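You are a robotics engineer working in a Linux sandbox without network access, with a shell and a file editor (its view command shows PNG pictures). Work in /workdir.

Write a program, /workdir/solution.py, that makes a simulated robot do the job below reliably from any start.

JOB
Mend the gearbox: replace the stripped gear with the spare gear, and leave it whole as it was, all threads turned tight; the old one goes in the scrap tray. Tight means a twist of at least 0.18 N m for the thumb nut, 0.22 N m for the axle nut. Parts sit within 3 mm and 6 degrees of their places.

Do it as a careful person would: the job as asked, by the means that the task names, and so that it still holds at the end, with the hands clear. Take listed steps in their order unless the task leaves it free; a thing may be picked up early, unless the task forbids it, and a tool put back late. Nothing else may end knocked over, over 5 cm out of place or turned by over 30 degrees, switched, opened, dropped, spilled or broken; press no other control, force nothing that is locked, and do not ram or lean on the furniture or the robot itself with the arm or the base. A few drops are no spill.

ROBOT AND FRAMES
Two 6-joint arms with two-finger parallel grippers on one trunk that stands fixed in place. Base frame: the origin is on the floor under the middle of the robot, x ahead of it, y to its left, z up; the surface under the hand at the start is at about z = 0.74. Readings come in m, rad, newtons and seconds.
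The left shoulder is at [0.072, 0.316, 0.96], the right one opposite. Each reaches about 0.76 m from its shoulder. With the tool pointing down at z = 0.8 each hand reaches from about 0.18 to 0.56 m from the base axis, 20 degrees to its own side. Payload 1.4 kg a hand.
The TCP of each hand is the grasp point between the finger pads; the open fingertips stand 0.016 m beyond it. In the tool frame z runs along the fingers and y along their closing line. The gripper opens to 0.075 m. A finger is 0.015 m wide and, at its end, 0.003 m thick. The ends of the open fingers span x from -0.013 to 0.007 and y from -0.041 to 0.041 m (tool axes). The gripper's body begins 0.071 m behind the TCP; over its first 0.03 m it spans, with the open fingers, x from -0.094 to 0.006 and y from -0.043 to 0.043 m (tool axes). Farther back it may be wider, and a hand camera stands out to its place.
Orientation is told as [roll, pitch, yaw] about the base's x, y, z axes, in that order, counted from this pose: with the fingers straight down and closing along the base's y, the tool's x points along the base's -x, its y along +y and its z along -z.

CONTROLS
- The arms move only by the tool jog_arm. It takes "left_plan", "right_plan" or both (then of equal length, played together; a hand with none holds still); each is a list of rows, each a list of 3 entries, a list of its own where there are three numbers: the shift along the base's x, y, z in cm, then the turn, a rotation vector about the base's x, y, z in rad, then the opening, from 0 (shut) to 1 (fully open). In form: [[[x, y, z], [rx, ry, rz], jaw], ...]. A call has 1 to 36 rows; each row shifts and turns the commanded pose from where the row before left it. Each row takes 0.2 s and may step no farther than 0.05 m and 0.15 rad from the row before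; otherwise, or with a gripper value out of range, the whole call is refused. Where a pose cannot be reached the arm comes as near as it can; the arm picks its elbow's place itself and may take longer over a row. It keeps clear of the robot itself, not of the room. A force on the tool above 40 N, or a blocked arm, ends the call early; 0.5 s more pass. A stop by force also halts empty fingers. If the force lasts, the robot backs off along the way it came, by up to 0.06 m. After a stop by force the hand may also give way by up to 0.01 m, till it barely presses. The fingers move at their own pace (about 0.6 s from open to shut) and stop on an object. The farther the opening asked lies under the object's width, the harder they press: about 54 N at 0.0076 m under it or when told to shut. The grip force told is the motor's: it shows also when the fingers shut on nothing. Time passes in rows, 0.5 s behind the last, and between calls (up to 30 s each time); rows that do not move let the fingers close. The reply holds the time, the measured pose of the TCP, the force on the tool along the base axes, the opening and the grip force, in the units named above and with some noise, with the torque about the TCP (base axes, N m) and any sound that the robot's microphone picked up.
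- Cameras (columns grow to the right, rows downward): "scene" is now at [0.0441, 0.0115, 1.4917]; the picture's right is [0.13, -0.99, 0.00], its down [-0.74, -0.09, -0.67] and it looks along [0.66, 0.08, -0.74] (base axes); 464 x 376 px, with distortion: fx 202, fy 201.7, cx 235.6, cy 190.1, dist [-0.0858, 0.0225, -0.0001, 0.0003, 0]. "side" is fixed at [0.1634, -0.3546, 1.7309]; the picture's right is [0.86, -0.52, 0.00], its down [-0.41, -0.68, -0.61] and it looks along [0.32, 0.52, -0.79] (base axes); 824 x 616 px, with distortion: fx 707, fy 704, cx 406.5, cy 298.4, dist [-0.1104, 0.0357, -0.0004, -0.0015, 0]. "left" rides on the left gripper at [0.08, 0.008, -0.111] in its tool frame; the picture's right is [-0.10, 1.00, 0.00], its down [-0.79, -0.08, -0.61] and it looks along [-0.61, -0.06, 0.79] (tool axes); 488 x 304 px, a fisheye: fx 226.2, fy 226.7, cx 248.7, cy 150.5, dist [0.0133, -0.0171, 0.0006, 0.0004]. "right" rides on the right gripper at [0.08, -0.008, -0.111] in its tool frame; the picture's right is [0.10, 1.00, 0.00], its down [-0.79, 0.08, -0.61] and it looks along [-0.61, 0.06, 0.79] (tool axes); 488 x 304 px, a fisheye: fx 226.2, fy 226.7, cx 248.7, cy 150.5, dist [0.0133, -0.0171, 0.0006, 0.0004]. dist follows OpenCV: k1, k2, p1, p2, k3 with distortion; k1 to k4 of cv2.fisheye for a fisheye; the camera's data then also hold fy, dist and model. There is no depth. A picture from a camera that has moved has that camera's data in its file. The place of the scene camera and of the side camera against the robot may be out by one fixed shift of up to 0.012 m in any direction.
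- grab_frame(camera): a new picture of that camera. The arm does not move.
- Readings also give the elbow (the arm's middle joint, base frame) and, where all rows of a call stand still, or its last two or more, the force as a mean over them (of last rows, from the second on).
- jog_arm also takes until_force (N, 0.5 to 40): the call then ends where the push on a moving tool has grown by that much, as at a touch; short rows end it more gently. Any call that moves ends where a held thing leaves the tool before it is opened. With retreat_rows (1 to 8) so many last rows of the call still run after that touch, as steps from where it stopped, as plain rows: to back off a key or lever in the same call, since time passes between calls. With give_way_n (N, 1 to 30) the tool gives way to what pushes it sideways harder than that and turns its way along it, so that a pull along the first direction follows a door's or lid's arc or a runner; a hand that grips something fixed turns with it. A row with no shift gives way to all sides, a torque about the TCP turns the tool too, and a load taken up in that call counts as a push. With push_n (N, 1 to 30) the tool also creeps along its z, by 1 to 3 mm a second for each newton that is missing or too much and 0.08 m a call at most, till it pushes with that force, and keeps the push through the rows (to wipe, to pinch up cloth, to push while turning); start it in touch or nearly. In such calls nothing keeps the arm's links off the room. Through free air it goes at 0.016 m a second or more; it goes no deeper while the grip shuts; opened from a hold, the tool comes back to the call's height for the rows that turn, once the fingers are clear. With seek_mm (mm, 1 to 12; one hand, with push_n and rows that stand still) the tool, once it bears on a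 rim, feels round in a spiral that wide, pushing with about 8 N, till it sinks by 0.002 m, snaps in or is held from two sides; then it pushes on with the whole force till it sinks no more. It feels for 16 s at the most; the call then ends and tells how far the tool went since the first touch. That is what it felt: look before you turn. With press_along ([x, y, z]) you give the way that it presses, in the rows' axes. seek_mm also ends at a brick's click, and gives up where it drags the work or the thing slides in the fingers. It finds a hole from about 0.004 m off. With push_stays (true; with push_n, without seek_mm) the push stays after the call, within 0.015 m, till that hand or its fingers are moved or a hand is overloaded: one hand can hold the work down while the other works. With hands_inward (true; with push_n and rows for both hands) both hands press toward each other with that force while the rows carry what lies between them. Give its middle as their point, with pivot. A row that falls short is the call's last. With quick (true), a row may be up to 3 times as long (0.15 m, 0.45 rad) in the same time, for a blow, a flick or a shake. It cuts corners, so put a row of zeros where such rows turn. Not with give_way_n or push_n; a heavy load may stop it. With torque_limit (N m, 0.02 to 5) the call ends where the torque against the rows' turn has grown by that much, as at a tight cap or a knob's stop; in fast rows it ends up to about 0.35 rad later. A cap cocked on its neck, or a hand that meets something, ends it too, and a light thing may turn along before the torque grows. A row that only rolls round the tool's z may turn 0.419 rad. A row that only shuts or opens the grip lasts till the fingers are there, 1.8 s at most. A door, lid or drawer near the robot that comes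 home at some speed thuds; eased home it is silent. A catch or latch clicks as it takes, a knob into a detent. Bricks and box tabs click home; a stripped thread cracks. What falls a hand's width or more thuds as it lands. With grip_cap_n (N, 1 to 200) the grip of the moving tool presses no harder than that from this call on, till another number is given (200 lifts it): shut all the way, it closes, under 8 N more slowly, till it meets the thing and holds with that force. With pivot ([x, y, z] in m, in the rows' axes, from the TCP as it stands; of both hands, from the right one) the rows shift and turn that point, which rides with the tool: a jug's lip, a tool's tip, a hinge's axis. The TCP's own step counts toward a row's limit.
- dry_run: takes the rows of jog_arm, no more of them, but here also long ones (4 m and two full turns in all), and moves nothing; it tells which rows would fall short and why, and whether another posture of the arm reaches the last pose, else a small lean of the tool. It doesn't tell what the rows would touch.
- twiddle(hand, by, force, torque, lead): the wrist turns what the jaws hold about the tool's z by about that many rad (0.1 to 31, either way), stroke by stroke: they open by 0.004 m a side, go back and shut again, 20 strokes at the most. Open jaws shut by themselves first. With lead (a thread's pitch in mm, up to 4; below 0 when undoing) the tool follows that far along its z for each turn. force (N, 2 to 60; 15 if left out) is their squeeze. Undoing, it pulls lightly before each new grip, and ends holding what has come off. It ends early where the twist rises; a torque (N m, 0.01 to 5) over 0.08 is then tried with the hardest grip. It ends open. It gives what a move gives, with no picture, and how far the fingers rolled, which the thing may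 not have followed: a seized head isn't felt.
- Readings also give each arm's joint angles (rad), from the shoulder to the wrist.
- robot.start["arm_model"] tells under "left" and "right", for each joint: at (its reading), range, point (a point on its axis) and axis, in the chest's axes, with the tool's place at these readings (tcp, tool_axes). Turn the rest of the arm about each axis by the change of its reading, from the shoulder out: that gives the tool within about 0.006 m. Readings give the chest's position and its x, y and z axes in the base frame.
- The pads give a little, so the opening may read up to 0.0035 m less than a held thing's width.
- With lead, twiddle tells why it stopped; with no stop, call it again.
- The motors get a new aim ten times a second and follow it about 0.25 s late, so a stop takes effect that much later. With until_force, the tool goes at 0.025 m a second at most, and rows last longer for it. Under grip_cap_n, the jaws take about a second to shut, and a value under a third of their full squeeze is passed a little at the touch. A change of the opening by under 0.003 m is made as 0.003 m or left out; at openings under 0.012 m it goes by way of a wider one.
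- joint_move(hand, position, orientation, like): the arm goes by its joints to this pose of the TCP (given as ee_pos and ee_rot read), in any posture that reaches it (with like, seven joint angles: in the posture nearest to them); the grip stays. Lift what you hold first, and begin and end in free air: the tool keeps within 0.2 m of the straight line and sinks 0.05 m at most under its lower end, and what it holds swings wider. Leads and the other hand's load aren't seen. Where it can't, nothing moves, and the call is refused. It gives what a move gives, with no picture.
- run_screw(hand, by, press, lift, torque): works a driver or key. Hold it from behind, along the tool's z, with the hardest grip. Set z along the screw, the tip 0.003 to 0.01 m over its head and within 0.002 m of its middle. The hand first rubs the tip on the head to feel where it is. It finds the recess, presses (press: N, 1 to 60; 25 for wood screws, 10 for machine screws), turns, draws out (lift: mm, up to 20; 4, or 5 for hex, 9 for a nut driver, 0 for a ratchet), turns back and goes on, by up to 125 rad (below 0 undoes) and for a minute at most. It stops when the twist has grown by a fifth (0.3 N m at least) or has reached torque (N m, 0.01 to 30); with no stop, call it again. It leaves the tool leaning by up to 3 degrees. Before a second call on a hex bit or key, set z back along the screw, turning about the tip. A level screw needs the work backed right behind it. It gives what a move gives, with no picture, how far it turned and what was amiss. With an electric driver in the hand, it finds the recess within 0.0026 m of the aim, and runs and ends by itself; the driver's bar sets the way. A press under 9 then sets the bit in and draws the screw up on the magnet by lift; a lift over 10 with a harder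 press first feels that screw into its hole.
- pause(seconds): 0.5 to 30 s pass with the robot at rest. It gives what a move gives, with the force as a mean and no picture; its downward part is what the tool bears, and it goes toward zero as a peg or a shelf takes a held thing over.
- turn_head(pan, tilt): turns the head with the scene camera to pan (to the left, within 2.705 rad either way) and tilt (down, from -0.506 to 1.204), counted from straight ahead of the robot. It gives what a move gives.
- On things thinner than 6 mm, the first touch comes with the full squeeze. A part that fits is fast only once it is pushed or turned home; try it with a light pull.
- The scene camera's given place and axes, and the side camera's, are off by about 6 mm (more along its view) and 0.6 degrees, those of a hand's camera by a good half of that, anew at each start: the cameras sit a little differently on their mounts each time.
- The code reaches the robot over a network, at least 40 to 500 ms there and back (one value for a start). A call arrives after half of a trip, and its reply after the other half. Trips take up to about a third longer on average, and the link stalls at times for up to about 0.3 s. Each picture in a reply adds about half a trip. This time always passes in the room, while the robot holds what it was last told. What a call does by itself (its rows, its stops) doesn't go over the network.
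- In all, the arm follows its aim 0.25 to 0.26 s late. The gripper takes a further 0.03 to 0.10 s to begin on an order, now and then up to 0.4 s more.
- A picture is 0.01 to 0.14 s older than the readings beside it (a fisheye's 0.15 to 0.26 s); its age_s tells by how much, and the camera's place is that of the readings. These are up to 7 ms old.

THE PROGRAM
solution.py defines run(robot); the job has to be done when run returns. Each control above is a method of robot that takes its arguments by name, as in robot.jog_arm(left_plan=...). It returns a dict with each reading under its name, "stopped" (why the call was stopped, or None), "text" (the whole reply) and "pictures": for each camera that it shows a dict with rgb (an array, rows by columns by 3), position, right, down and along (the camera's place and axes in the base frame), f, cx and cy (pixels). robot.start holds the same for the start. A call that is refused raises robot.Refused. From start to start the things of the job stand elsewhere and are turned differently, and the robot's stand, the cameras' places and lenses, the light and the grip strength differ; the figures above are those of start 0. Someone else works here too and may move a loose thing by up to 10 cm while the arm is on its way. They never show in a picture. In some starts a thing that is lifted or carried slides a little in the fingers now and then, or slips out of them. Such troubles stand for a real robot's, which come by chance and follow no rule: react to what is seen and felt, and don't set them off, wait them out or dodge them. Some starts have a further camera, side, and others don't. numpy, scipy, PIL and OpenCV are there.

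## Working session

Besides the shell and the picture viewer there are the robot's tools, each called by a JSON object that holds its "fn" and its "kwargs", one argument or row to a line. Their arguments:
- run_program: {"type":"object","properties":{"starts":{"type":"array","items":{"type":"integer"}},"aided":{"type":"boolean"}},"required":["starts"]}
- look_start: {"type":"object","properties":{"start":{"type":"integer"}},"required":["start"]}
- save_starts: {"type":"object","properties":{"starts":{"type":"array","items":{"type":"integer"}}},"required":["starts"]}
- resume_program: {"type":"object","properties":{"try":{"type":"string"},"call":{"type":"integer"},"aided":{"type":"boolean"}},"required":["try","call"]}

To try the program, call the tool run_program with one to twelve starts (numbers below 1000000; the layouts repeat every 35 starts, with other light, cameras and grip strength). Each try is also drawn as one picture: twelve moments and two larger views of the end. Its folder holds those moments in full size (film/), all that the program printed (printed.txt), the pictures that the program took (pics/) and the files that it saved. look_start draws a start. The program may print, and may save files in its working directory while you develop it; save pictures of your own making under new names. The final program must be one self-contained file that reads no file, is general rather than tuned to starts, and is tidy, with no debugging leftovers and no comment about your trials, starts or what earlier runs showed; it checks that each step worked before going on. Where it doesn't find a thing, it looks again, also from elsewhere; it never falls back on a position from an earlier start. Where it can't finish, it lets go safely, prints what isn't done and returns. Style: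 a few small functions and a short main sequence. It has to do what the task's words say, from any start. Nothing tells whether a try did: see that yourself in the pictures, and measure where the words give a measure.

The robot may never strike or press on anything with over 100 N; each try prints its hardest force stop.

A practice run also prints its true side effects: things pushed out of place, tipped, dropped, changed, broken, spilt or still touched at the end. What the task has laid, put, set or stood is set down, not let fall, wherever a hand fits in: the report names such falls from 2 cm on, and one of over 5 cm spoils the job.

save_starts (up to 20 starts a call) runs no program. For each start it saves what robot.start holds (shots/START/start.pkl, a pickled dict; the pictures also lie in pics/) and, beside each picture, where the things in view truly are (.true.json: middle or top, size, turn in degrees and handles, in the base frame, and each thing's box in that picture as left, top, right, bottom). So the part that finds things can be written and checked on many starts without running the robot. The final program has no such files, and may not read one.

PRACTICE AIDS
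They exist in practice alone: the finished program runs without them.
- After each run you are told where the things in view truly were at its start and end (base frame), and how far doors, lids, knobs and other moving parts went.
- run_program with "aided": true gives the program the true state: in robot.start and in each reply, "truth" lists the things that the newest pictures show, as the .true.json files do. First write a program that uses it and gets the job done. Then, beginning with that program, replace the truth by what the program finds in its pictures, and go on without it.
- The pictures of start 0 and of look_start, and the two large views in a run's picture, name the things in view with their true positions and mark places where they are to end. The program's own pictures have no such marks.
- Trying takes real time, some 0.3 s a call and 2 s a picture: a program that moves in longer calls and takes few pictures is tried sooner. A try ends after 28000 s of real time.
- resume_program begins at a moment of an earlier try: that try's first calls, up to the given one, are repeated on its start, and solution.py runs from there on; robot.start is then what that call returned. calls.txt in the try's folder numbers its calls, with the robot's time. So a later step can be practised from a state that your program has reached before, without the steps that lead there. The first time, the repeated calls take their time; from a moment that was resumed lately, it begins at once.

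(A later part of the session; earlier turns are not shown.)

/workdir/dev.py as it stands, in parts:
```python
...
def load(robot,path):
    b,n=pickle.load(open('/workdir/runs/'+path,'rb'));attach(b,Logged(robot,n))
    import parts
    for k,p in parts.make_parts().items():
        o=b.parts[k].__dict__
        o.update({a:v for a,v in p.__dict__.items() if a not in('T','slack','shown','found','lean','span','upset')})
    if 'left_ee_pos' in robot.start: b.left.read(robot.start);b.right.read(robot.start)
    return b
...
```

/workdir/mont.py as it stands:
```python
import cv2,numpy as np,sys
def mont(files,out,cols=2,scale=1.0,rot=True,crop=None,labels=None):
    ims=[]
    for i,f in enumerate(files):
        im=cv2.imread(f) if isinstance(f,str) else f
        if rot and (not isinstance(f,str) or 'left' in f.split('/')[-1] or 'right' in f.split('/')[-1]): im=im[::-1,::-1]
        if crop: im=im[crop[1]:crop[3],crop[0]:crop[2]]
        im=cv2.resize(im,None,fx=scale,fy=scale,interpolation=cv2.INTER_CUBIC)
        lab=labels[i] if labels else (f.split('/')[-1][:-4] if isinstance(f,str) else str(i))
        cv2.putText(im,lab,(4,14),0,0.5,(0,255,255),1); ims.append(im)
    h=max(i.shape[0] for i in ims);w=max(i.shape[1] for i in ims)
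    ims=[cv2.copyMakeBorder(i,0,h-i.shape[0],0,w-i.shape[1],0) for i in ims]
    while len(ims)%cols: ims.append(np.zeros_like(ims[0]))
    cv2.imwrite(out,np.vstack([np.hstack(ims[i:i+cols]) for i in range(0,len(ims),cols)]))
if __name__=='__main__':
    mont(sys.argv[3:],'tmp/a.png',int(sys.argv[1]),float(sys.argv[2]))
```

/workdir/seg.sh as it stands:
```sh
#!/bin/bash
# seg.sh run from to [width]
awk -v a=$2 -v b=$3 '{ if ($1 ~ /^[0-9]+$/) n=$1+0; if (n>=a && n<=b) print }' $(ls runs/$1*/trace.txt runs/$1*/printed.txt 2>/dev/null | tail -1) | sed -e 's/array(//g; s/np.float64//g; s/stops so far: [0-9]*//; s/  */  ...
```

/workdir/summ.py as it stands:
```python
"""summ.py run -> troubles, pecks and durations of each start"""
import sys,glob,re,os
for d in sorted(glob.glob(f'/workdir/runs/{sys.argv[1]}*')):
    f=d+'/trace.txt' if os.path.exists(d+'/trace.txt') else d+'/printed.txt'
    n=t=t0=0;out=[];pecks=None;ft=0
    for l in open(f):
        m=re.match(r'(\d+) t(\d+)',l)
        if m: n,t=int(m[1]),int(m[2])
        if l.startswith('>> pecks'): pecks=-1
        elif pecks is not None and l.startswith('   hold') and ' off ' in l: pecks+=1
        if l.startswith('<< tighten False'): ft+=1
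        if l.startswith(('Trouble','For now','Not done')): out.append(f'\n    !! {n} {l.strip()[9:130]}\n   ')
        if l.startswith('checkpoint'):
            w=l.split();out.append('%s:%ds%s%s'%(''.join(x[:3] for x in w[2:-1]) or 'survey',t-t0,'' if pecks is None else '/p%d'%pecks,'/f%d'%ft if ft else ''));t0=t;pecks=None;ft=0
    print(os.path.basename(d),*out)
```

{"fn": "run_program", "kwargs": {
  "starts": [120,121,122,123,124,125,126,127,128,129,130,131],
  "aided": true
}}

```text
start 120: the program ran to its end; ended at 2649 s after 991 calls; force stops 0; side effects: none; picture: runs/034_start120/film.png
truly, at the start (base frame, m): spare gear middle [0.599, 0.049, 0.754], turned 1.0 degrees; output gear middle [0.457, 0.25, 0.827], turned -90.0 degrees; drive wheel middle [0.457, 0.25, 0.854], turned -90.0 degrees; bearing bridge middle [0.457, 0.217, 0.809], turned -90.0 degrees; spacer middle [0.457, 0.25, 0.877], turned -90.0 degrees; thumb nut middle [0.457, 0.137, 0.821], turned -90.0 degrees; axle nut middle [0.457, 0.25, 0.891], turned -90.0 degrees; stripped gear middle [0.457, 0.207, 0.786], turned -90.0 degrees; scrap tray top [0.48, -0.238, 0.744], turned -60.0 degrees; scrap tray middle [0.48, -0.238, 0.754], turned -60.0 degrees
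truly, at the end (base frame, m): spare gear middle [0.457, 0.207, 0.786], turned 17.0 degrees; output gear middle [0.457, 0.25, 0.827], turned -90.0 degrees; drive wheel middle [0.457, 0.249, 0.854], turned -90.0 degrees; bearing bridge middle [0.457, 0.217, 0.809], turned -90.0 degrees; spacer middle [0.457, 0.25, 0.877], turned -91.0 degrees; thumb nut middle [0.457, 0.137, 0.821], turned 16.0 degrees; axle nut middle [0.457, 0.25, 0.891], turned 133.0 degrees; stripped gear middle [0.475, -0.233, 0.758], turned 53.0 degrees; scrap tray top [0.48, -0.238, 0.744], turned -60.0 degrees; scrap tray middle [0.48, -0.238, 0.754], turned -60.0 degrees
Trouble: the wheel left the fingers.

start 121: the program ran to its end; ended at 2649 s after 1039 calls; force stops 0; side effects: none; picture: runs/034_start121/film.png
truly, at the start (base frame, m): spare gear middle [0.516, -0.016, 0.754], turned 25.0 degrees; output gear middle [0.507, 0.3, 0.827], turned -90.0 degrees; drive wheel middle [0.507, 0.3, 0.854], turned -90.0 degrees; bearing bridge middle [0.507, 0.267, 0.809], turned -90.0 degrees; spacer middle [0.507, 0.3, 0.877], turned -90.0 degrees; thumb nut middle [0.507, 0.187, 0.821], turned -90.0 degrees; axle nut middle [0.507, 0.3, 0.891], turned -90.0 degrees; stripped gear middle [0.507, 0.257, 0.786], turned -90.0 degrees; scrap tray top [0.539, -0.163, 0.744], turned -122.0 degrees; scrap tray middle [0.539, -0.163, 0.754], turned -122.0 degrees
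truly, at the end (base frame, m): spare gear middle [0.507, 0.257, 0.786], turned 16.0 degrees; output gear middle [0.507, 0.3, 0.827], turned -90.0 degrees; drive wheel middle [0.507, 0.299, 0.854], turned -90.0 degrees; bearing bridge middle [0.507, 0.268, 0.809], turned -90.0 degrees; spacer middle [0.507, 0.301, 0.877], turned -105.0 degrees; thumb nut middle [0.507, 0.187, 0.821], turned 49.0 degrees; axle nut middle [0.507, 0.3, 0.891], turned -37.0 degrees; stripped gear middle [0.539, -0.166, 0.758], turned -87.0 degrees; scrap tray top [0.539, -0.163, 0.744], turned -122.0 degrees; scrap tray middle [0.539, -0.163, 0.754], turned -122.0 degrees
Trouble: the fingers missed the spacer.
Trouble: the left arm was stopped: stopped in row 16 (left hand): the arm was blocked; the commanded pose is n

start 122: the program ran to its end; ended at 2555 s after 976 calls; force stops 0; side effects: none; picture: runs/034_start122/film.png
truly, at the start (base frame, m): spare gear middle [0.339, 0.182, 0.754], turned -68.0 degrees; output gear middle [0.457, 0.25, 0.827], turned -90.0 degrees; drive wheel middle [0.457, 0.25, 0.854], turned -90.0 degrees; bearing bridge middle [0.457, 0.217, 0.809], turned -90.0 degrees; spacer middle [0.457, 0.25, 0.877], turned -90.0 degrees; thumb nut middle [0.457, 0.298, 0.821], turned -90.0 degrees; thumb nut middle [0.457, 0.137, 0.821], turned -90.0 degrees; axle nut middle [0.457, 0.25, 0.891], turned -90.0 degrees; stripped gear middle [0.457, 0.207, 0.786], turned -90.0 degrees; scrap tray top [0.557, -0.217, 0.744], turned -91.0 degrees; scrap tray middle [0.557, -0.217, 0.754], turned -91.0 degrees; leaflet middle [0.78, 0.182, 0.873], turned -99.0 degrees
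truly, at the end (base frame, m): spare gear middle [0.457, 0.207, 0.786], turned -91.0 degrees; output gear middle [0.457, 0.25, 0.827], turned -90.0 degrees; drive wheel middle [0.456, 0.25, 0.854], turned -90.0 degrees; bearing bridge middle [0.457, 0.217, 0.809], turned -90.0 degrees; spacer middle [0.457, 0.25, 0.877], turned -90.0 degrees; thumb nut middle [0.457, 0.298, 0.821], turned -88.0 degrees; thumb nut middle [0.457, 0.137, 0.821], turned 1.0 degrees; axle nut middle [0.457, 0.25, 0.891], turned -58.0 degrees; stripped gear middle [0.557, -0.21, 0.758], turned 18.0 degrees; scrap tray top [0.557, -0.217, 0.744], turned -91.0 degrees; scrap tray middle [0.557, -0.217, 0.754], turned -91.0 degrees

start 123: the program ran to its end; ended at 2314 s after 993 calls; force stops 0; side effects: none; picture: runs/034_start123/film.png
truly, at the start (base frame, m): spare gear middle [0.595, 0.124, 0.754], turned 154.0 degrees; output gear middle [0.507, 0.35, 0.827], turned -90.0 degrees; drive wheel middle [0.507, 0.35, 0.854], turned -90.0 degrees; bearing bridge middle [0.507, 0.317, 0.809], turned -90.0 degrees; spacer middle [0.507, 0.35, 0.877], turned -90.0 degrees; thumb nut middle [0.507, 0.398, 0.821], turned -90.0 degrees; thumb nut middle [0.507, 0.237, 0.821], turned -90.0 degrees; axle nut middle [0.507, 0.35, 0.891], turned -90.0 degrees; stripped gear middle [0.507, 0.307, 0.786], turned -90.0 degrees; scrap tray top [0.689, -0.165, 0.744], turned -105.0 degrees; scrap tray middle [0.689, -0.165, 0.754], turned -105.0 degrees
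truly, at the end (base frame, m): spare gear middle [0.507, 0.307, 0.786], turned 126.0 degrees; output gear middle [0.507, 0.35, 0.827], turned -90.0 degrees; drive wheel middle [0.507, 0.349, 0.854], turned -90.0 degrees; bearing bridge middle [0.507, 0.317, 0.809], turned -90.0 degrees; spacer middle [0.507, 0.35, 0.877], turned -133.0 degrees; thumb nut middle [0.507, 0.398, 0.821], turned -29.0 degrees; thumb nut middle [0.507, 0.237, 0.821], turned -70.0 degrees; axle nut middle [0.507, 0.35, 0.891], turned -52.0 degrees; stripped gear middle [0.708, -0.17, 0.758], turned -66.0 degrees; scrap tray top [0.689, -0.165, 0.744], turned -105.0 degrees

start 124: the program ran to its end; ended at 2371 s after 922 calls; force stops 0; side effects: none; picture: runs/034_start124/film.png
truly, at the start (base frame, m): spare gear middle [0.539, 0.047, 0.754], turned -142.0 degrees; output gear middle [0.457, 0.3, 0.827], turned -90.0 degrees; drive wheel middle [0.457, 0.3, 0.854], turned -90.0 degrees; bearing bridge middle [0.457, 0.267, 0.809], turned -90.0 degrees; spacer middle [0.457, 0.3, 0.877], turned -90.0 degrees; thumb nut middle [0.457, 0.348, 0.821], turned -90.0 degrees; thumb nut middle [0.457, 0.187, 0.821], turned -90.0 degrees; axle nut middle [0.457, 0.3, 0.891], turned -90.0 degrees; stripped gear middle [0.457, 0.257, 0.786], turned -90.0 degrees; scrap tray top [0.491, -0.196, 0.744], turned -66.0 degrees; scrap tray middle [0.491, -0.196, 0.754], turned -66.0 degrees; leaflet middle [0.788, 0.234, 0.873], turned -90.0 degrees
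truly, at the end (base frame, m): spare gear middle [0.457, 0.257, 0.786], turned 54.0 degrees; output gear middle [0.457, 0.3, 0.827], turned -90.0 degrees; drive wheel middle [0.458, 0.3, 0.854], turned -90.0 degrees; bearing bridge middle [0.457, 0.268, 0.809], turned -90.0 degrees; spacer middle [0.457, 0.3, 0.877], turned -90.0 degrees; thumb nut middle [0.457, 0.187, 0.821], turned 75.0 degrees; axle nut middle [0.457, 0.3, 0.891], turned -50.0 degrees; stripped gear middle [0.49, -0.195, 0.758], turned 41.0 degrees; scrap tray top [0.491, -0.196, 0.744], turned -66.0 degrees; scrap tray middle [0.491, -0.196, 0.754], turned -66.0 degrees

start 125: the program ran to its end; ended at 2406 s after 1006 calls; force stops 0; side effects: none; picture: runs/034_start125/film.png
truly, at the start (base frame, m): spare gear middle [0.4, 0.271, 0.754], turned -35.0 degrees; output gear middle [0.507, 0.3, 0.827], turned -90.0 degrees; drive wheel middle [0.507, 0.3, 0.854], turned -90.0 degrees; bearing bridge middle [0.507, 0.267, 0.809], turned -90.0 degrees; spacer middle [0.507, 0.3, 0.877], turned -90.0 degrees; thumb nut middle [0.507, 0.187, 0.821], turned -90.0 degrees; axle nut middle [0.507, 0.3, 0.891], turned -90.0 degrees; stripped gear middle [0.507, 0.257, 0.786], turned -90.0 degrees; scrap tray top [0.652, -0.146, 0.744], turned -122.0 degrees; scrap tray middle [0.652, -0.146, 0.754], turned -122.0 degrees; leaflet middle [0.827, 0.182, 0.873], turned -83.0 degrees
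truly, at the end (base frame, m): spare gear middle [0.507, 0.257, 0.786], turned -54.0 degrees; output gear middle [0.507, 0.3, 0.827], turned -90.0 degrees; drive wheel middle [0.507, 0.3, 0.854], turned -90.0 degrees; bearing bridge middle [0.507, 0.268, 0.809], turned -90.0 degrees; spacer middle [0.507, 0.3, 0.877], turned -148.0 degrees; thumb nut middle [0.507, 0.187, 0.821], turned 83.0 degrees; axle nut middle [0.507, 0.3, 0.891], turned 20.0 degrees; stripped gear middle [0.657, -0.137, 0.758], turned -88.0 degrees; scrap tray top [0.652, -0.146, 0.744], turned -122.0 degrees; scrap tray middle [0.652, -0.146, 0.754], turned -122.0 degrees

start 126: the program ran to its end; ended at 2993 s after 1139 calls; force stops 0; side effects: none; picture: runs/034_start126/film.png
truly, at the start (base frame, m): spare gear middle [0.631, 0.232, 0.754], turned 122.0 degrees; output gear middle [0.457, 0.35, 0.827], turned -90.0 degrees; drive wheel middle [0.457, 0.35, 0.854], turned -90.0 degrees; bearing bridge middle [0.457, 0.317, 0.809], turned -90.0 degrees; spacer middle [0.457, 0.35, 0.877], turned -90.0 degrees; thumb nut middle [0.457, 0.237, 0.821], turned -90.0 degrees; axle nut middle [0.457, 0.35, 0.891], turned -90.0 degrees; stripped gear middle [0.457, 0.307, 0.786], turned -90.0 degrees; scrap tray top [0.607, 0.019, 0.744], turned -154.0 degrees; scrap tray middle [0.607, 0.019, 0.754], turned -154.0 degrees
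truly, at the end (base frame, m): spare gear middle [0.457, 0.307, 0.786], turned -162.0 degrees; output gear middle [0.457, 0.35, 0.827], turned -121.0 degrees; drive wheel middle [0.458, 0.35, 0.854], turned -61.0 degrees; bearing bridge middle [0.457, 0.317, 0.809], turned -90.0 degrees; spacer middle [0.458, 0.35, 0.877], turned -135.0 degrees; thumb nut middle [0.457, 0.237, 0.821], turned -70.0 degrees; axle nut middle [0.457, 0.35, 0.891], turned -78.0 degrees; stripped gear middle [0.61, 0.021, 0.758], turned -14.0 degrees; scrap tray top [0.607, 0.019, 0.744], turned -154.0 degrees
Trouble: the wheel could not be gripped as needed.

start 127: the program ran to its end; ended at 2926 s after 1109 calls; force stops 0; side effects: none; picture: runs/034_start127/film.png
truly, at the start (base frame, m): spare gear middle [0.628, 0.185, 0.754], turned 32.0 degrees; output gear middle [0.507, 0.3, 0.827], turned -90.0 degrees; drive wheel middle [0.507, 0.3, 0.854], turned -90.0 degrees; bearing bridge middle [0.507, 0.267, 0.809], turned -90.0 degrees; spacer middle [0.507, 0.3, 0.877], turned -90.0 degrees; thumb nut middle [0.507, 0.187, 0.821], turned -90.0 degrees; axle nut middle [0.507, 0.3, 0.891], turned -90.0 degrees; stripped gear middle [0.507, 0.257, 0.786], turned -90.0 degrees; scrap tray top [0.615, -0.064, 0.744], turned -5.0 degrees; scrap tray middle [0.615, -0.064, 0.754], turned -5.0 degrees
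truly, at the end (base frame, m): spare gear middle [0.507, 0.257, 0.786], turned -21.0 degrees; output gear middle [0.507, 0.3, 0.827], turned -87.0 degrees; drive wheel middle [0.483, 0.481, 0.758], turned 22.0 degrees; bearing bridge middle [0.481, 0.282, 0.804], turned -146.0 degrees; spacer middle [0.398, 0.2, 0.744], turned 106.0 degrees; thumb nut middle [0.315, 0.258, 0.747], turned -146.0 degrees; thumb nut middle [0.417, 0.136, 0.747], turned -178.0 degrees; axle nut middle [0.38, 0.263, 0.749], turned 173.0 degrees; stripped gear middle [0.622, -0.067, 0.758], turned -72.0 degrees; scrap tray top [0.615, -0.064, 0.744], turned -5.0 degrees
Trouble: the bridge left the fingers.
Trouble: the bridge is nowhere to be had.
Trouble: the bridge is nowhere to be had.
Trouble: the bridge is nowhere to be had.
Trouble: the bridge is nowhere to be had.
Trouble: the bridge is nowhere to be had.
Not done: the bridge is not in its place.
Not done: the far thumb nut is not in its place.
Not done: the near thumb nut is not in its place.
Not done: the wheel is not in its place.
Not done: the spacer is not in its place.
Not done: the axle nut is not in its place.

start 128: the program ran to its end; ended at 2324 s after 1021 calls; force stops 0; side effects: none; picture: runs/034_start128/film.png
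truly, at the start (base frame, m): spare gear middle [0.619, 0.079, 0.754], turned 50.0 degrees; output gear middle [0.507, 0.25, 0.827], turned -90.0 degrees; drive wheel middle [0.507, 0.25, 0.854], turned -90.0 degrees; bearing bridge middle [0.507, 0.217, 0.809], turned -90.0 degrees; spacer middle [0.507, 0.25, 0.877], turned -90.0 degrees; thumb nut middle [0.507, 0.298, 0.821], turned -90.0 degrees; thumb nut middle [0.507, 0.137, 0.821], turned -90.0 degrees; axle nut middle [0.507, 0.25, 0.891], turned -90.0 degrees; stripped gear middle [0.507, 0.207, 0.786], turned -90.0 degrees; scrap tray top [0.605, -0.082, 0.744], turned 47.0 degrees; scrap tray middle [0.605, -0.082, 0.754], turned 47.0 degrees
truly, at the end (base frame, m): spare gear middle [0.507, 0.207, 0.786], turned 89.0 degrees; output gear middle [0.507, 0.25, 0.827], turned -89.0 degrees; drive wheel middle [0.507, 0.25, 0.854], turned -89.0 degrees; bearing bridge middle [0.507, 0.217, 0.809], turned -90.0 degrees; spacer middle [0.507, 0.25, 0.877], turned -61.0 degrees; thumb nut middle [0.507, 0.137, 0.821], turned 12.0 degrees; axle nut middle [0.507, 0.25, 0.891], turned 148.0 degrees; stripped gear middle [0.611, -0.087, 0.758], turned -172.0 degrees; scrap tray top [0.605, -0.082, 0.744], turned 47.0 degrees

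start 129: the program ran to its end; ended at 2401 s after 1007 calls; force stops 0; side effects: none; picture: runs/034_start129/film.png
truly, at the start (base frame, m): spare gear middle [0.582, 0.112, 0.754], turned -63.0 degrees; output gear middle [0.507, 0.25, 0.827], turned -90.0 degrees; drive wheel middle [0.507, 0.25, 0.854], turned -90.0 degrees; bearing bridge middle [0.507, 0.217, 0.809], turned -90.0 degrees; spacer middle [0.507, 0.25, 0.877], turned -90.0 degrees; thumb nut middle [0.507, 0.298, 0.821], turned -90.0 degrees; thumb nut middle [0.507, 0.137, 0.821], turned -90.0 degrees; axle nut middle [0.507, 0.25, 0.891], turned -90.0 degrees; stripped gear middle [0.507, 0.207, 0.786], turned -90.0 degrees; scrap tray top [0.52, -0.306, 0.744], turned -84.0 degrees; scrap tray middle [0.52, -0.306, 0.754], turned -84.0 degrees
truly, at the end (base frame, m): spare gear middle [0.507, 0.207, 0.786], turned 161.0 degrees; output gear middle [0.507, 0.25, 0.827], turned -90.0 degrees; drive wheel middle [0.507, 0.25, 0.854], turned -90.0 degrees; bearing bridge middle [0.506, 0.217, 0.809], turned -90.0 degrees; spacer middle [0.507, 0.25, 0.877], turned -32.0 degrees; thumb nut middle [0.507, 0.137, 0.821], turned -106.0 degrees; axle nut middle [0.507, 0.25, 0.891], turned -135.0 degrees; stripped gear middle [0.518, -0.311, 0.758], turned 29.0 degrees; scrap tray top [0.52, -0.306, 0.744], turned -84.0 degrees; scrap tray middle [0.52, -0.306, 0.754], turned -84.0 degrees

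start 130: the program ran to its end; ended at 2243 s after 934 calls; force stops 0; side effects: none; picture: runs/034_start130/film.png
truly, at the start (base frame, m): spare gear middle [0.546, 0.277, 0.754], turned -91.0 degrees; output gear middle [0.457, 0.35, 0.827], turned -90.0 degrees; drive wheel middle [0.457, 0.35, 0.854], turned -90.0 degrees; bearing bridge middle [0.457, 0.317, 0.809], turned -90.0 degrees; spacer middle [0.457, 0.35, 0.877], turned -90.0 degrees; thumb nut middle [0.457, 0.237, 0.821], turned -90.0 degrees; axle nut middle [0.457, 0.35, 0.891], turned -90.0 degrees; stripped gear middle [0.457, 0.307, 0.786], turned -90.0 degrees; scrap tray top [0.483, -0.12, 0.744], turned -109.0 degrees; scrap tray middle [0.483, -0.12, 0.754], turned -109.0 degrees
truly, at the end (base frame, m): spare gear middle [0.457, 0.307, 0.786], turned -55.0 degrees; output gear middle [0.457, 0.35, 0.827], turned -30.0 degrees; drive wheel middle [0.457, 0.349, 0.854], turned -90.0 degrees; bearing bridge middle [0.458, 0.317, 0.809], turned -90.0 degrees; spacer middle [0.457, 0.35, 0.877], turned -90.0 degrees; thumb nut middle [0.457, 0.237, 0.821], turned -102.0 degrees; axle nut middle [0.457, 0.35, 0.891], turned 177.0 degrees; stripped gear middle [0.485, -0.121, 0.758], turned 178.0 degrees; scrap tray top [0.483, -0.12, 0.744], turned -109.0 degrees; scrap tray middle [0.483, -0.12, 0.754], turned -109.0 degrees

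start 131: the program ran to its end; ended at 2815 s after 1306 calls; force stops 0; side effects: none; picture: runs/034_start131/film.png
truly, at the start (base frame, m): spare gear middle [0.617, 0.124, 0.754], turned 61.0 degrees; output gear middle [0.507, 0.25, 0.827], turned -90.0 degrees; drive wheel middle [0.507, 0.25, 0.854], turned -90.0 degrees; bearing bridge middle [0.507, 0.217, 0.809], turned -90.0 degrees; spacer middle [0.507, 0.25, 0.877], turned -90.0 degrees; thumb nut middle [0.507, 0.298, 0.821], turned -90.0 degrees; thumb nut middle [0.507, 0.137, 0.821], turned -90.0 degrees; axle nut middle [0.507, 0.25, 0.891], turned -90.0 degrees; stripped gear middle [0.507, 0.207, 0.786], turned -90.0 degrees; scrap tray top [0.722, -0.186, 0.744], turned -76.0 degrees; scrap tray middle [0.722, -0.186, 0.754], turned -76.0 degrees; leaflet middle [0.828, 0.192, 0.873], turned -99.0 degrees
truly, at the end (base frame, m): spare gear middle [0.507, 0.207, 0.786], turned -54.0 degrees; output gear middle [0.507, 0.25, 0.827], turned -90.0 degrees; drive wheel middle [0.507, 0.249, 0.854], turned -90.0 degrees; bearing bridge middle [0.508, 0.217, 0.809], turned -90.0 degrees; spacer middle [0.507, 0.25, 0.877], turned -90.0 degrees; thumb nut middle [0.507, 0.298, 0.821], turned 13.0 degrees; thumb nut middle [0.507, 0.137, 0.821], turned 11.0 degrees; axle nut middle [0.507, 0.25, 0.891], turned -64.0 degrees; stripped gear middle [0.44, -0.003, 0.758], turned 138.0 degrees; scrap tray top [0.442, -0.01, 0.744], turned -82.0 degrees; scrap tray middle [0.442, -0.01, 0.754], turned -82.0 degrees
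Trouble: the stripped gear left the fingers.
Trouble: the stripped gear is not in the tray.
```

```bash
cd /workdir; python3 summ.py 034 | cut -c1-330
```

```text
034_start120 survey:56s axlnut:254s spa:42s whe:41s neathunut:257s farthunut:379s bri:53s outgea:45s strgea:100s spagea:97s/p1 outgea:78s/p2 bri:99s/p4 farthunut:391s/p1 neathunut:285s/p1 
    !! 829 the wheel left the fingers.
    whe:136s/p2 spa:49s/p1 axlnut:275s/p1
034_start121 survey:53s axlnut:260s 
    !! 118 the fingers missed the spacer.
    spa:53s whe:38s neathunut:265s farthunut:369s bri:47s outgea:40s strgea:93s 
    !! 469 the left arm was stopped: stopped in row 16 (left hand): the arm was blocked; the commanded pose is now the measured one.
    spagea:114s/p1 outgea:101s/p5 bri:80s/p3 farthunut:427s/p2 neathunut:278s/p1 whe:57s/p1 spa:47s/p1 axlnut:316s/p1/f1
034_start122 survey:56s axlnut:254s spa:39s whe:46s neathunut:260s farthunut:381s bri:49s outgea:43s strgea:98s spagea:59s/p1 outgea:70s/p1 bri:64s/p1 farthunut:411s/p1 neathunut:276s/p1 whe:59s/p1 spa:91s/p5 axlnut:287s/p1
034_start123 survey:49s axlnut:228s spa:36s whe:33s neathunut:224s farthunut:332s bri:45s outgea:38s strgea:91s spagea:85s/p1 outgea:62s/p1 bri:56s/p1 farthunut:374s/p2 neathunut:269s/p2 whe:50s/p1 spa:39s/p1 axlnut:293s/p1/f3
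034_start124 survey:54s axlnut:243s spa:35s whe:38s neathunut:245s farthunut:351s bri:47s outgea:40s strgea:91s spagea:100s/p1 outgea:69s/p2 bri:72s/p2 farthunut:363s/p1 neathunut:257s/p1 whe:52s/p1 spa:40s/p1 axlnut:263s/p1
034_start125 survey:49s axlnut:237s spa:38s whe:36s neathunut:248s farthunut:353s bri:46s outgea:39s strgea:89s spagea:56s/p1 outgea:58s/p1 bri:59s/p1 farthunut:416s/p5 neathunut:304s/p3 whe:52s/p1 spa:46s/p1 axlnut:269s/p1
034_start126 survey:59s axlnut:261s spa:44s whe:43s neathunut:234s farthunut:369s bri:53s outgea:42s strgea:92s spagea:107s/p1 outgea:179s/p11 bri:98s/p4 farthunut:406s/p1 neathunut:280s/p1 
    !! 948 the wheel could not be gripped as needed.
    whe:303s/p1 spa:57s/p2 axlnut:353s/p3/f1
034_start127 survey:51s axlnut:247s spa:40s whe:40s neathunut:238s farthunut:365s bri:44s outgea:39s strgea:93s spagea:97s/p1 outgea:105s/p5 
    !! 569 the bridge left the fingers.
    
    !! 673 the bridge is nowhere to be had.
    
    !! 775 the bridge is nowhere to be had.
    
    !! 883 the bridge is nowhere to be had.
    
    !! 994 the bridge is nowhere to be had.
    
    !! 1098 the bridge is nowhere to be had.
    
    !! 1108  the bridge is not in its place.
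    
    !! 1108  the far thumb nut is not in its place.
    
    !! 1108  the near thumb nut is not in its place.
    
    !! 1108  the wheel is not in its place.
    
    !! 1108  the spacer is not in its place.
    
    !! 1108  the axle nut is not in its place.
   
034_start128 survey:47s axlnut:247s spa:33s whe:38s neathunut:240s farthunut:341s bri:36s outgea:42s strgea:86s spagea:86s/p1 outgea:60s/p1 bri:53s/p1 farthunut:382s/p3 neathunut:258s/p1 whe:59s/p2 spa:43s/p1 axlnut:264s/p1
034_start129 survey:50s axlnut:238s spa:36s whe:39s neathunut:243s farthunut:363s bri:40s outgea:43s strgea:94s spagea:92s/p1 outgea:60s/p1 bri:62s/p1 farthunut:384s/p2 neathunut:290s/p1 whe:51s/p1 spa:45s/p1 axlnut:261s/p1
034_start130 survey:49s axlnut:227s spa:36s whe:33s neathunut:220s farthunut:322s bri:39s outgea:38s strgea:117s spagea:57s/p1 outgea:67s/p2 bri:87s/p4 farthunut:339s/p1 neathunut:254s/p1 whe:51s/p1 spa:49s/p2 axlnut:248s/p1
034_start131 survey:47s axlnut:237s spa:34s whe:36s neathunut:248s farthunut:359s bri:41s outgea:39s 
    !! 455 the stripped gear left the fingers.
    
    !! 556 the stripped gear is not in the tray.
    strgea:281s spagea:93s/p1 outgea:63s/p2 bri:58s/p2 farthunut:538s/p11/f1 neathunut:282s/p2 whe:48s/p1 spa:146s/p13 axlnut:258s/p1
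```

View /workdir/runs/034_start131/film.png

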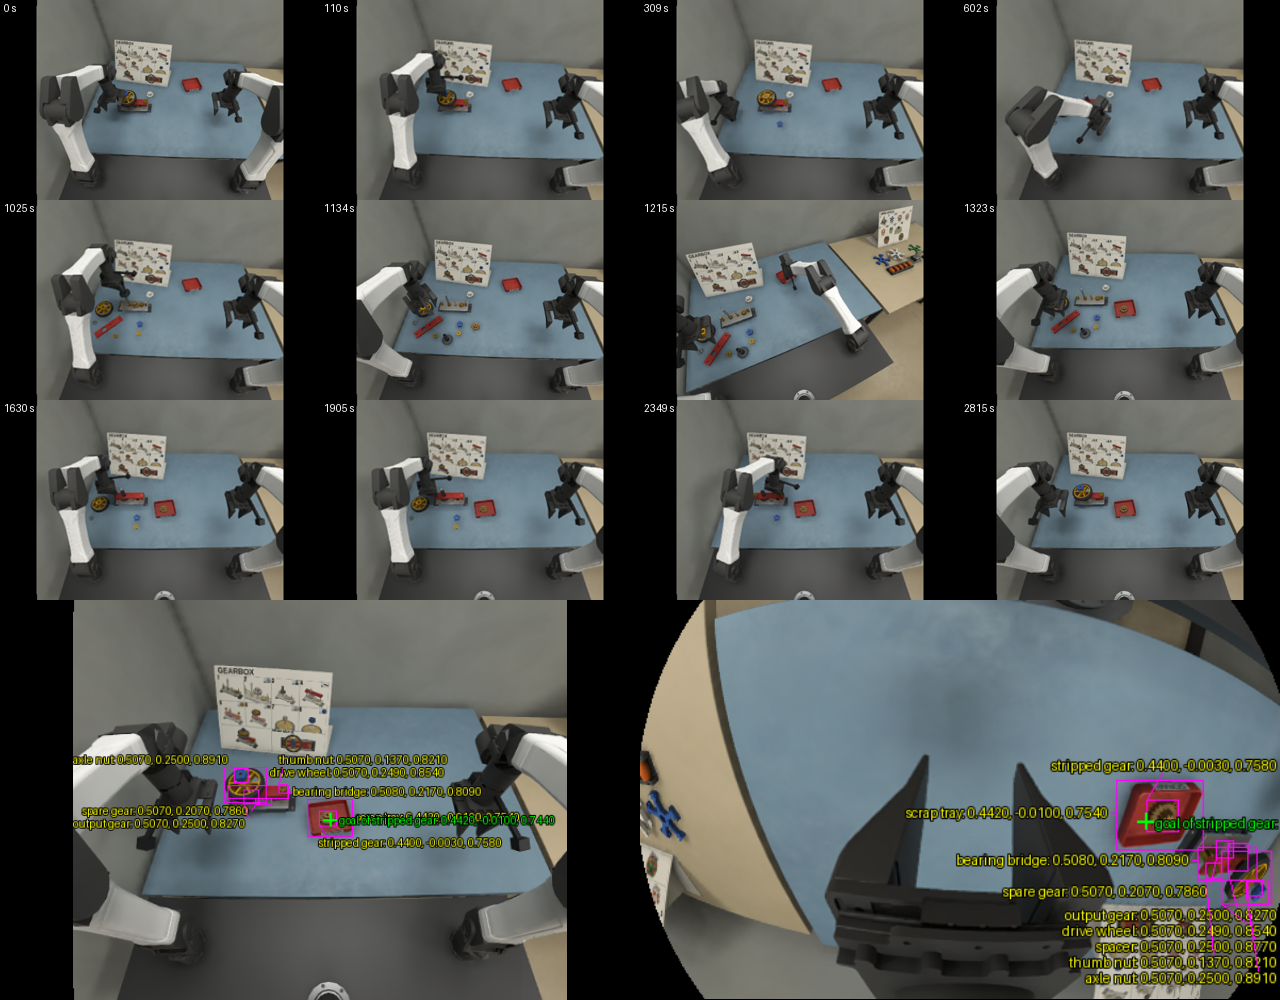

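```bash
cd /workdir; ./seg.sh 034_start131 440 575 200 | grep -v -E "^[0-9]+ t[0-9]+ (move l|fit l)" | head -120
```

```text
440 t1039 grip 43 w 42.6 at [279.8 222.1 741.3] 
<< set_down True 
checkpoint put_aside output gear 441
 real time 08:42:53 ('output gear', [279.8, 221.5, 740. ]), [([280., 226., 779.]), -171.0, 0)])
>> scrap stripped gear
448 t1056 nudge [-2.2 -0.2] tcp [-1.3 -43.5 66.3] yaw -54
450 t1058 grip 0 w 27.1 tcp [1.3 -43.8 66. ] yaw -54 
>> lift_off
>> upright_poses tray
>> park
<< free_spot [420. 80.2 740.1] up [0. 0. 100.] yaw -96 
Trouble: the stripped gear left the fingers.
>> free_hands
457 t1073 grip 40 w 40.0 tcp [-83. -166.6 78.4] yaw -60 
>> scrap stripped gear
>> withdraw
>> free_hands
<< is_in_tray False [423.5 79.5 740. ] up [0. -0. 100.] yaw -96 [([440., 92., 754.]), -96.0, 0)]
>> upright_poses tray
>> fetch stripped gear
>> stray_poses stripped gear
>> inspect stripped gear
<< inspect False cpu 3.5 None [([370., 66., 754.]), -98.0, 0)]
>> inspect stripped gear
<< inspect True cpu 6.1 [369.4 61.2 740. ] up [0. 0. 100.] yaw 9 [([370., 66., 754.]), -98.0, 0)]
523 t1190 move r tcp [-143.9 -189.7 102. ] yaw 46 miss [-1.2 -1.1 -3. ] F [-1.7 -1.3 0.5] w 48.0 
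524 t1193 move r tcp [-142.6 -190.5 66.2] yaw 45 miss [0.1 -1.9 -1. ] F [0.4 0.2 1.5] w 48.0 
526 t1193 fit r err [-3. 1. 0.4 2.1 -12. 8. ] box None 
526 t1193 fit r err [-12.2 15.3 5.2 0. -75.9 -29.8] box None 
526 t1193 fit r err [-12.2 15.3 5.2 -0. -76. -29.8] box None 
526 t1193 fit r err [-12.1 15.2 5.5 -0.3 -75.2 -29.7] box None stripped gear 93/0.51 ([371.1, 62.9]), 10) [([370., 66., 754.]), -98.0, 0)]
526 t1193 fit r err [-12. 15.2 5.6 -0.3 -74.8 -29.6] box None stripped gear 93/0.51 ([371.3, 63. ]), 10) [([370., 66., 754.]), -98.0, 0)]
<< sight True cpu 1.5
<< hover_over right [366.9 58.5 772.2] yaw 46 lean 52 w 27 True cpu 1.7
527 t1199 move r tcp [-141.5 -187.2 30.4] yaw 46 miss [-0.7 -0.4 -1.8] F [-1.8 -0.9 1.7] w 48.0 
528 t1200 grip 0 w 27.4 tcp [-140.3 -186.2 31.5] yaw 46 
529 t1202 move r at [372.6 65.2 765.5] miss [1.2 2.1 0.4] F [-0.5 -1.2 -1.8] w 27.4 
530 t1208 move r at [724. -190.4 772.5] miss [-2.9 -1.6 -16.4] F [3.1 0.7 -0.8] w 27.4 
532 t1209 fit r err [-12. 15.2 5.6 -0.3 -74.8 -29.6] box None stripped gear 93/0.51 hand [21.4 0.2 23.8] [-788.4 -8.9] at [715.2 -191. 753.3] [([738., -192., 824.]), -150.0, 4)]
 hold stripped gear 73/0.22 [21.4 0.2 23.8] [-788.4 -8.9] at [715.2 -191. 753.3] -43 [([738., -192., 824.]), -150.0, 4)]
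533 t1209 fit r err [-12. 15.2 5.6 -0.3 -74.8 -29.6] box None stripped gear 73/0.22 hand [21.4 0.2 23.8] [-788.4 -8.9] at [715.2 -191. 753.3] [([727., -194., 805.]), -151.0, 1)]
533 t1209 fit r err [-14.7 17.6 4.6 -9.2 -71.1 -21.2] box None tray 215/0.05 stripped gear 73/0.22 hand [21.4 0.2 23.8] [-788.4 -8.9] at [711.8 -190.1 752.2] ([728.8, -189.3]), 100) [([722., -186., 74
533 t1209 fit r err [-13.9 16. 4.5 -4.8 -72.1 -24.7] box None tray 218/0.05 stripped gear 73/0.22 hand [21.4 0.2 23.8] [-788.4 -8.9] at [712.8 -191.1 752.1] ([729.4, -189.3]), 99) [([722., -186., 744.
533 t1209 fit r err [-11.8 17.8 17.6 14.1 -52.5 -78.1] box None tray 163/0.42 stripped gear 73/0.22 hand [21.4 0.2 23.8] [-788.4 -8.9] at [709.3 -191.2 762.4] ([603.3, -203.8]), 7) [([722., -186., 744
533 t1209 fit r err [-10.8 15.1 4.2 -7. -88.7 -27.3] box None tray 175/0.02 stripped gear 73/0.22 hand [21.4 0.2 23.8] [-788.4 -8.9] at [719.1 -191.4 753.7] ([602.5, -203.7]), 7) [([722., -186., 744.]
<< sight False 
>> withdraw
>> free_hands
>> park
<< free_spot [439. 39.4 742.4] up [7. 5. 100.] yaw 6 cpu 1.0
543 t1223 move r at [707.5 -192.1 749.8] miss [-4.3 -1.3 -12.5] F [-0.5 0. -1.7] w 27.4 
544 t1229 move r at [438. 36.2 783.2] miss [-1.7 -3.3 0.7] F [-1.8 -1.9 -0.5] w 27.3 
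546 t1229 fit r err [-15.6 11.6 1.5 -4.6 -59.6 -33.2] box None stripped gear 73/0.22 hand [21.4 0.2 23.8] [-788.4 -8.9] at [426.9 19.9 767.4] [([431., 28., 787.]), -102.0, 3)]
546 t1229 fit r err [-16.1 11.6 1.6 -4.3 -59.5 -34.1] box None stripped gear 73/0.22 hand [21.4 0.2 23.8] [-788.4 -8.9] at [426.5 19.4 767.5] [([431., 28., 787.]), -102.0, 3)]
546 t1229 fit r err [-16.1 11.6 1.6 -4.4 -59.5 -34.1] box None stripped gear 73/0.22 hand [21.4 0.2 23.8] [-788.4 -8.9] at [426.5 19.4 767.5] [([431., 28., 787.]), -102.0, 3)]
 hold stripped gear 103/0.49 [18.9 0.5 23.8] [-803.2 40.2] at [428. 21.3 769.3] 3 [([431., 28., 787.]), -102.0, 3)]
<< is_bare False 
<< free_spot [358.8 60.6 743.3] up [12. -3. 99.] yaw -74 cpu 1.1
548 t1237 move r at [357.9 61. 783.7] miss [-0.9 0.4 0.5] F [-2.2 -5.4 -0.4] w 27.4 
550 t1238 fit r err [-18.1 14.1 3.9 -12.6 -56.2 -16.3] box None stripped gear 103/0.49 hand [18.9 0.5 23.8] [-803.2 40.2] at [357.1 60.3 787.5] [([366., 79., 799.]), -178.0, 2)]
550 t1238 fit r err [-5. 16.8 2.1 -28.6 -86.8 -15.5] box None stripped gear 103/0.49 hand [18.9 0.5 23.8] [-803.2 40.2] at [366.2 76.8 787.2] [([366., 79., 799.]), -178.0, 2)]
550 t1238 fit r err [-5.1 16.8 2.1 -28.9 -86.9 -15. ] box None stripped gear 103/0.49 hand [18.9 0.5 23.8] [-803.2 40.2] at [366.3 76.7 787.2] [([366., 79., 799.]), -178.0, 2)]
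 hold stripped gear 95/0.23 [18.9 0.5 23.8] [-803.2 40.2] at [366.2 76.8 787.2] -73 [([366., 79., 799.]), -178.0, 2)]
<< is_bare True 
551 t1243 move r at [360.4 61.8 742.3] miss [1.4 1.1 3. ] F [-0.6 2.5 4.7] w 27.4 
553 t1245 grip 45 w 45.4 at [360. 62.1 742.8] 
554 t1247 move r tcp [-152.3 -181.9 58.5] yaw -36 miss [-0.4 -0.8 -2.3] F [-0.3 -0.5 -1.4] w 45.4 
<< set_down True 
555 t1249 move r tcp [-152.4 -182. 102.9] yaw -36 miss [-0.1 -0.1 -2.1] F [0.3 -0.4 -1.9] w 45.4 
556 t1255 move r tcp [-206.6 -564.5 208.4] yaw 0 miss [1.1 -3.2 -1.6] F [-4. 0.1 -1.2] w 45.4 
<< is_in_tray False cpu 5.3 [360.4 61.8 740. ] up [0. 0. 100.] yaw -75 [([360., 65., 754.]), -179.0, 0)]
Trouble: the stripped gear is not in the tray.
>> free_hands
>> scrap stripped gear
>> withdraw
>> free_hands
<< is_in_tray False [360.4 61.8 740. ] up [0. 0. 100.] yaw -75 [([360., 65., 754.]), -179.0, 0)]
>> upright_poses tray
>> fetch stripped gear
>> stray_poses stripped gear
>> inspect stripped gear
<< inspect True cpu 5.8 [359.1 60.3 740. ] up [0. 0. 100.] yaw 0 [([360., 65., 754.]), -179.0, 0)]
```

```bash
cd /workdir; cat > tmp/joints.py <<'E'
"""joints.py run a b: readings of calls a..b"""
import sys,pickle,glob,numpy as np
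log,_=pickle.load(open(glob.glob(f'/workdir/runs/{sys.argv[1]}*/log.pkl')[0],'rb'))
for e in map(pickle.loads,log):
    if int(sys.argv[2])<=e[0]<=int(sys.argv[3]):
        s='right' if 'right_plan' in e[2] or e[2].get('hand')=='right' or e[2].get('camera')=='right' else 'left';r=e[3]
        rows=e[2].get(s+'_plan')
        print(e[0],e[1],s[0],len(rows) if rows else '',np.sum([x[0] for x in rows],0).round(1) if rows else e[2].get('position',e[2].get('camera','')),r.get('time_s'),r.get(s+'_ee_pos',''),r.get(s+'_ee_rot',''),r.get(s+'_joint angles',''),r.get(s+'_wrist_force',''),(r.get('stopped') or '')[:60])
E
python3 tmp/joints.py 034_start131 529 545; ./seg.sh 034_start131 575 720 170 | grep -v -E "^[0-9]+ t[0-9]+ (move l|fit l)" | head -40; python3 ov.py 034_start131 1.5 2 532,533,546,550
```

```text
529 jog_arm r 7 [0.5 0.4 4.8] 1201.9 [0.3778, 0.054, 0.7829] [-0.019, -0.838, 0.845] [0.846, 0.614, 0.0, 2.108, -0.419, 1.592, 0.002] [-0.5, -1.2, -1.8] 
530 jog_arm r 26 [ 34.  -26.6  -0.4] 1207.8 [0.7232, -0.2015, 0.7909] [-0.038, -0.803, -0.063] [0.19, 1.422, 0.0, 0.421, 0.518, 1.789, 0.178] [3.1, 0.7, -0.8] 
531 joint_move r  [0.7232, -0.2015, 0.7909] 1208.6 [0.7154, -0.2022, 0.7724] [-0.052, -0.761, -0.051] [0.19, 1.452, 0.0, 0.414, 0.539, 1.789, 0.178] [3.8, 1.5, -0.9] 
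532 grab_frame r  right None     
533 grab_frame r  right None     
534 grab_frame l  scene None     
535 turn_head l   1212.4 [0.3005, 0.3082, 0.9512] [-0.005, -0.073, 0.021] [-0.035, -0.012, 0.0, 1.943, 1.14, 1.566, -0.014] [-0.4, -0.1, 0.2] 
536 grab_frame l  scene None     
537 turn_head l   1215.3 [0.3005, 0.3082, 0.9512] [-0.005, -0.073, 0.021] [-0.035, -0.012, 0.0, 1.943, 1.14, 1.566, -0.014] [0.2, 0.5, -0.2] 
538 grab_frame l  scene None     
539 turn_head l   1218.0 [0.3005, 0.3082, 0.9512] [-0.005, -0.073, 0.021] [-0.035, -0.012, 0.0, 1.943, 1.14, 1.566, -0.014] [0.4, -0.4, 0.5] 
540 grab_frame l  scene None     
541 joint_move l  [0.3005, 0.3081, 0.9511] 1220.0 [0.3006, 0.308, 0.9512] [-0.005, -0.073, 0.021] [-0.035, -0.012, 0.0, 1.943, 1.14, 1.566, -0.014] [0.2, -0.6, 0.7] 
542 joint_move r  [0.7154, -0.2022, 0.7724] 1220.8 [0.713, -0.2023, 0.7664] [-0.058, -0.751, -0.047] [0.192, 1.459, 0.0, 0.417, 0.539, 1.789, 0.178] [-1.4, -0.7, -0.7] 
543 jog_arm r 5 [-0.1 -0.2  2.6] 1223.4 [0.7084, -0.2038, 0.7694] [-0.04, -0.728, -0.066] [0.187, 1.44, 0.0, 0.433, 0.565, 1.778, 0.192] [-0.5, 0.0, -1.7] 
544 jog_arm r 23 [-26.9  24.1   2. ] 1228.6 [0.443, 0.0248, 0.8018] [-0.014, -0.764, 0.77] [0.696, 0.641, 0.0, 1.888, -0.15, 1.532, -0.054] [-1.8, -1.9, -0.5] 
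545 joint_move r  [0.443, 0.0248, 0.8018] 1229.4 [0.4346, 0.0166, 0.7922] [-0.012, -0.733, 0.768] [0.695, 0.641, 0.0, 1.918, -0.148, 1.534, -0.054] [-2.9, -1.6, -1.2] 
<< sight True 
<< hover_over left [360.7 59.6 772. ] yaw -35 lean -0 w 27 True 
580 t1296 grip 0 w 27.1 tcp [-146.8 -185.7 31.5] yaw -35 
 hold stripped gear 100/0.55 [0.8 -0.1 31.5] [-7.2 4.4] at [445.9 -13.8 788.9] -41 [([444., -6., 801.]), 139.0, 1)]
<< sight True 
589 t1310 grip 45 w 45.1 at [441.1 -9.6 746.4] 
<< set_down True 
>> withdraw
>> free_hands
<< is_in_tray True [441.1 -11.2 740. ] up [0. 0. 100.] yaw -43 [([440., -3., 758.]), 138.0, 0)]
checkpoint scrap stripped gear 596
 real time 08:46:37 ('stripped gear', [441.1, -11.2, 740. ]), [([440., -3., 758.]), 138.0, 0)])
>> note_turn pinion
>> put_on spare gear
>> fetch spare gear
>> upright_poses spare gear
<< makeshift left [615.9 112.9 769.5] yaw 45 lean 47 w 27 False 
<< sight True 
<< hover_over left [613.4 109.7 769.5] yaw 47 lean 47 w 27 False cpu 1.4
607 t1343 grip 0 w 28.3 tcp [103.3 -132.6 26.3] yaw 47 
 hold spare gear 109/0.26 [15.7 -0.3 21.7] [-731.9 12.3] at [611.6 117.5 757. ] 2 [([613., 127., 770.]), 62.0, 1)]
>> park
<< free_spot [339.9 80.2 740.3] up [1. 1. 100.] yaw -83 
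 hold spare gear 98/0.17 [15.7 -0.3 21.7] [-731.9 12.3] at [341. 78.9 783.8] -83 [([351., 88., 801.]), -23.0, 2)]
<< is_bare True 
618 t1363 grip 46 w 46.4 at [348.1 74.9 738.3] 
<< set_down True 
>> upright_poses spare gear
<< sight True cpu 1.3
<< sight True 
<< hover_over left [360. 79.4 772. ] yaw -24 lean -0 w 27 True cpu 2.1
631 t1387 grip 0 w 27.1 tcp [-147.9 -164.9 31. ] yaw -24 
>> pecks
 hold spare gear 96/0.49 [-0.1 -0.5 31. ] [-13.5 12.9] off [-2.5 -9.5 53.2 -0.6 7.7 -641.3] -127 [([505., 198., 840.]), -55.0, 0)]
 hold spare gear 94/0.49 [0. -0.6 31. ] [-17.8 16.4] off [0.4 -2.9 42.7 -0.6 5.3 -636.9] -127 [([507., 205., 829.]), -54.0, 0)]
639 t1403 nudge [-0.4 2.9] off [-4.4 0.1 42.4 10.4 25.1 -636.5]
645 t1413 grip 45 w 45.1 off [-0.5 -0.8 -1. -4. 4.1 -630.8] 
<< height_on_pin -0.0004093518470483781 
checkpoint put_on spare gear 647
 real time 08:47:52 ('spare gear', [507.4, 202.4, 772. ]), [([507., 207., 786.]), -54.0, 0)])
```

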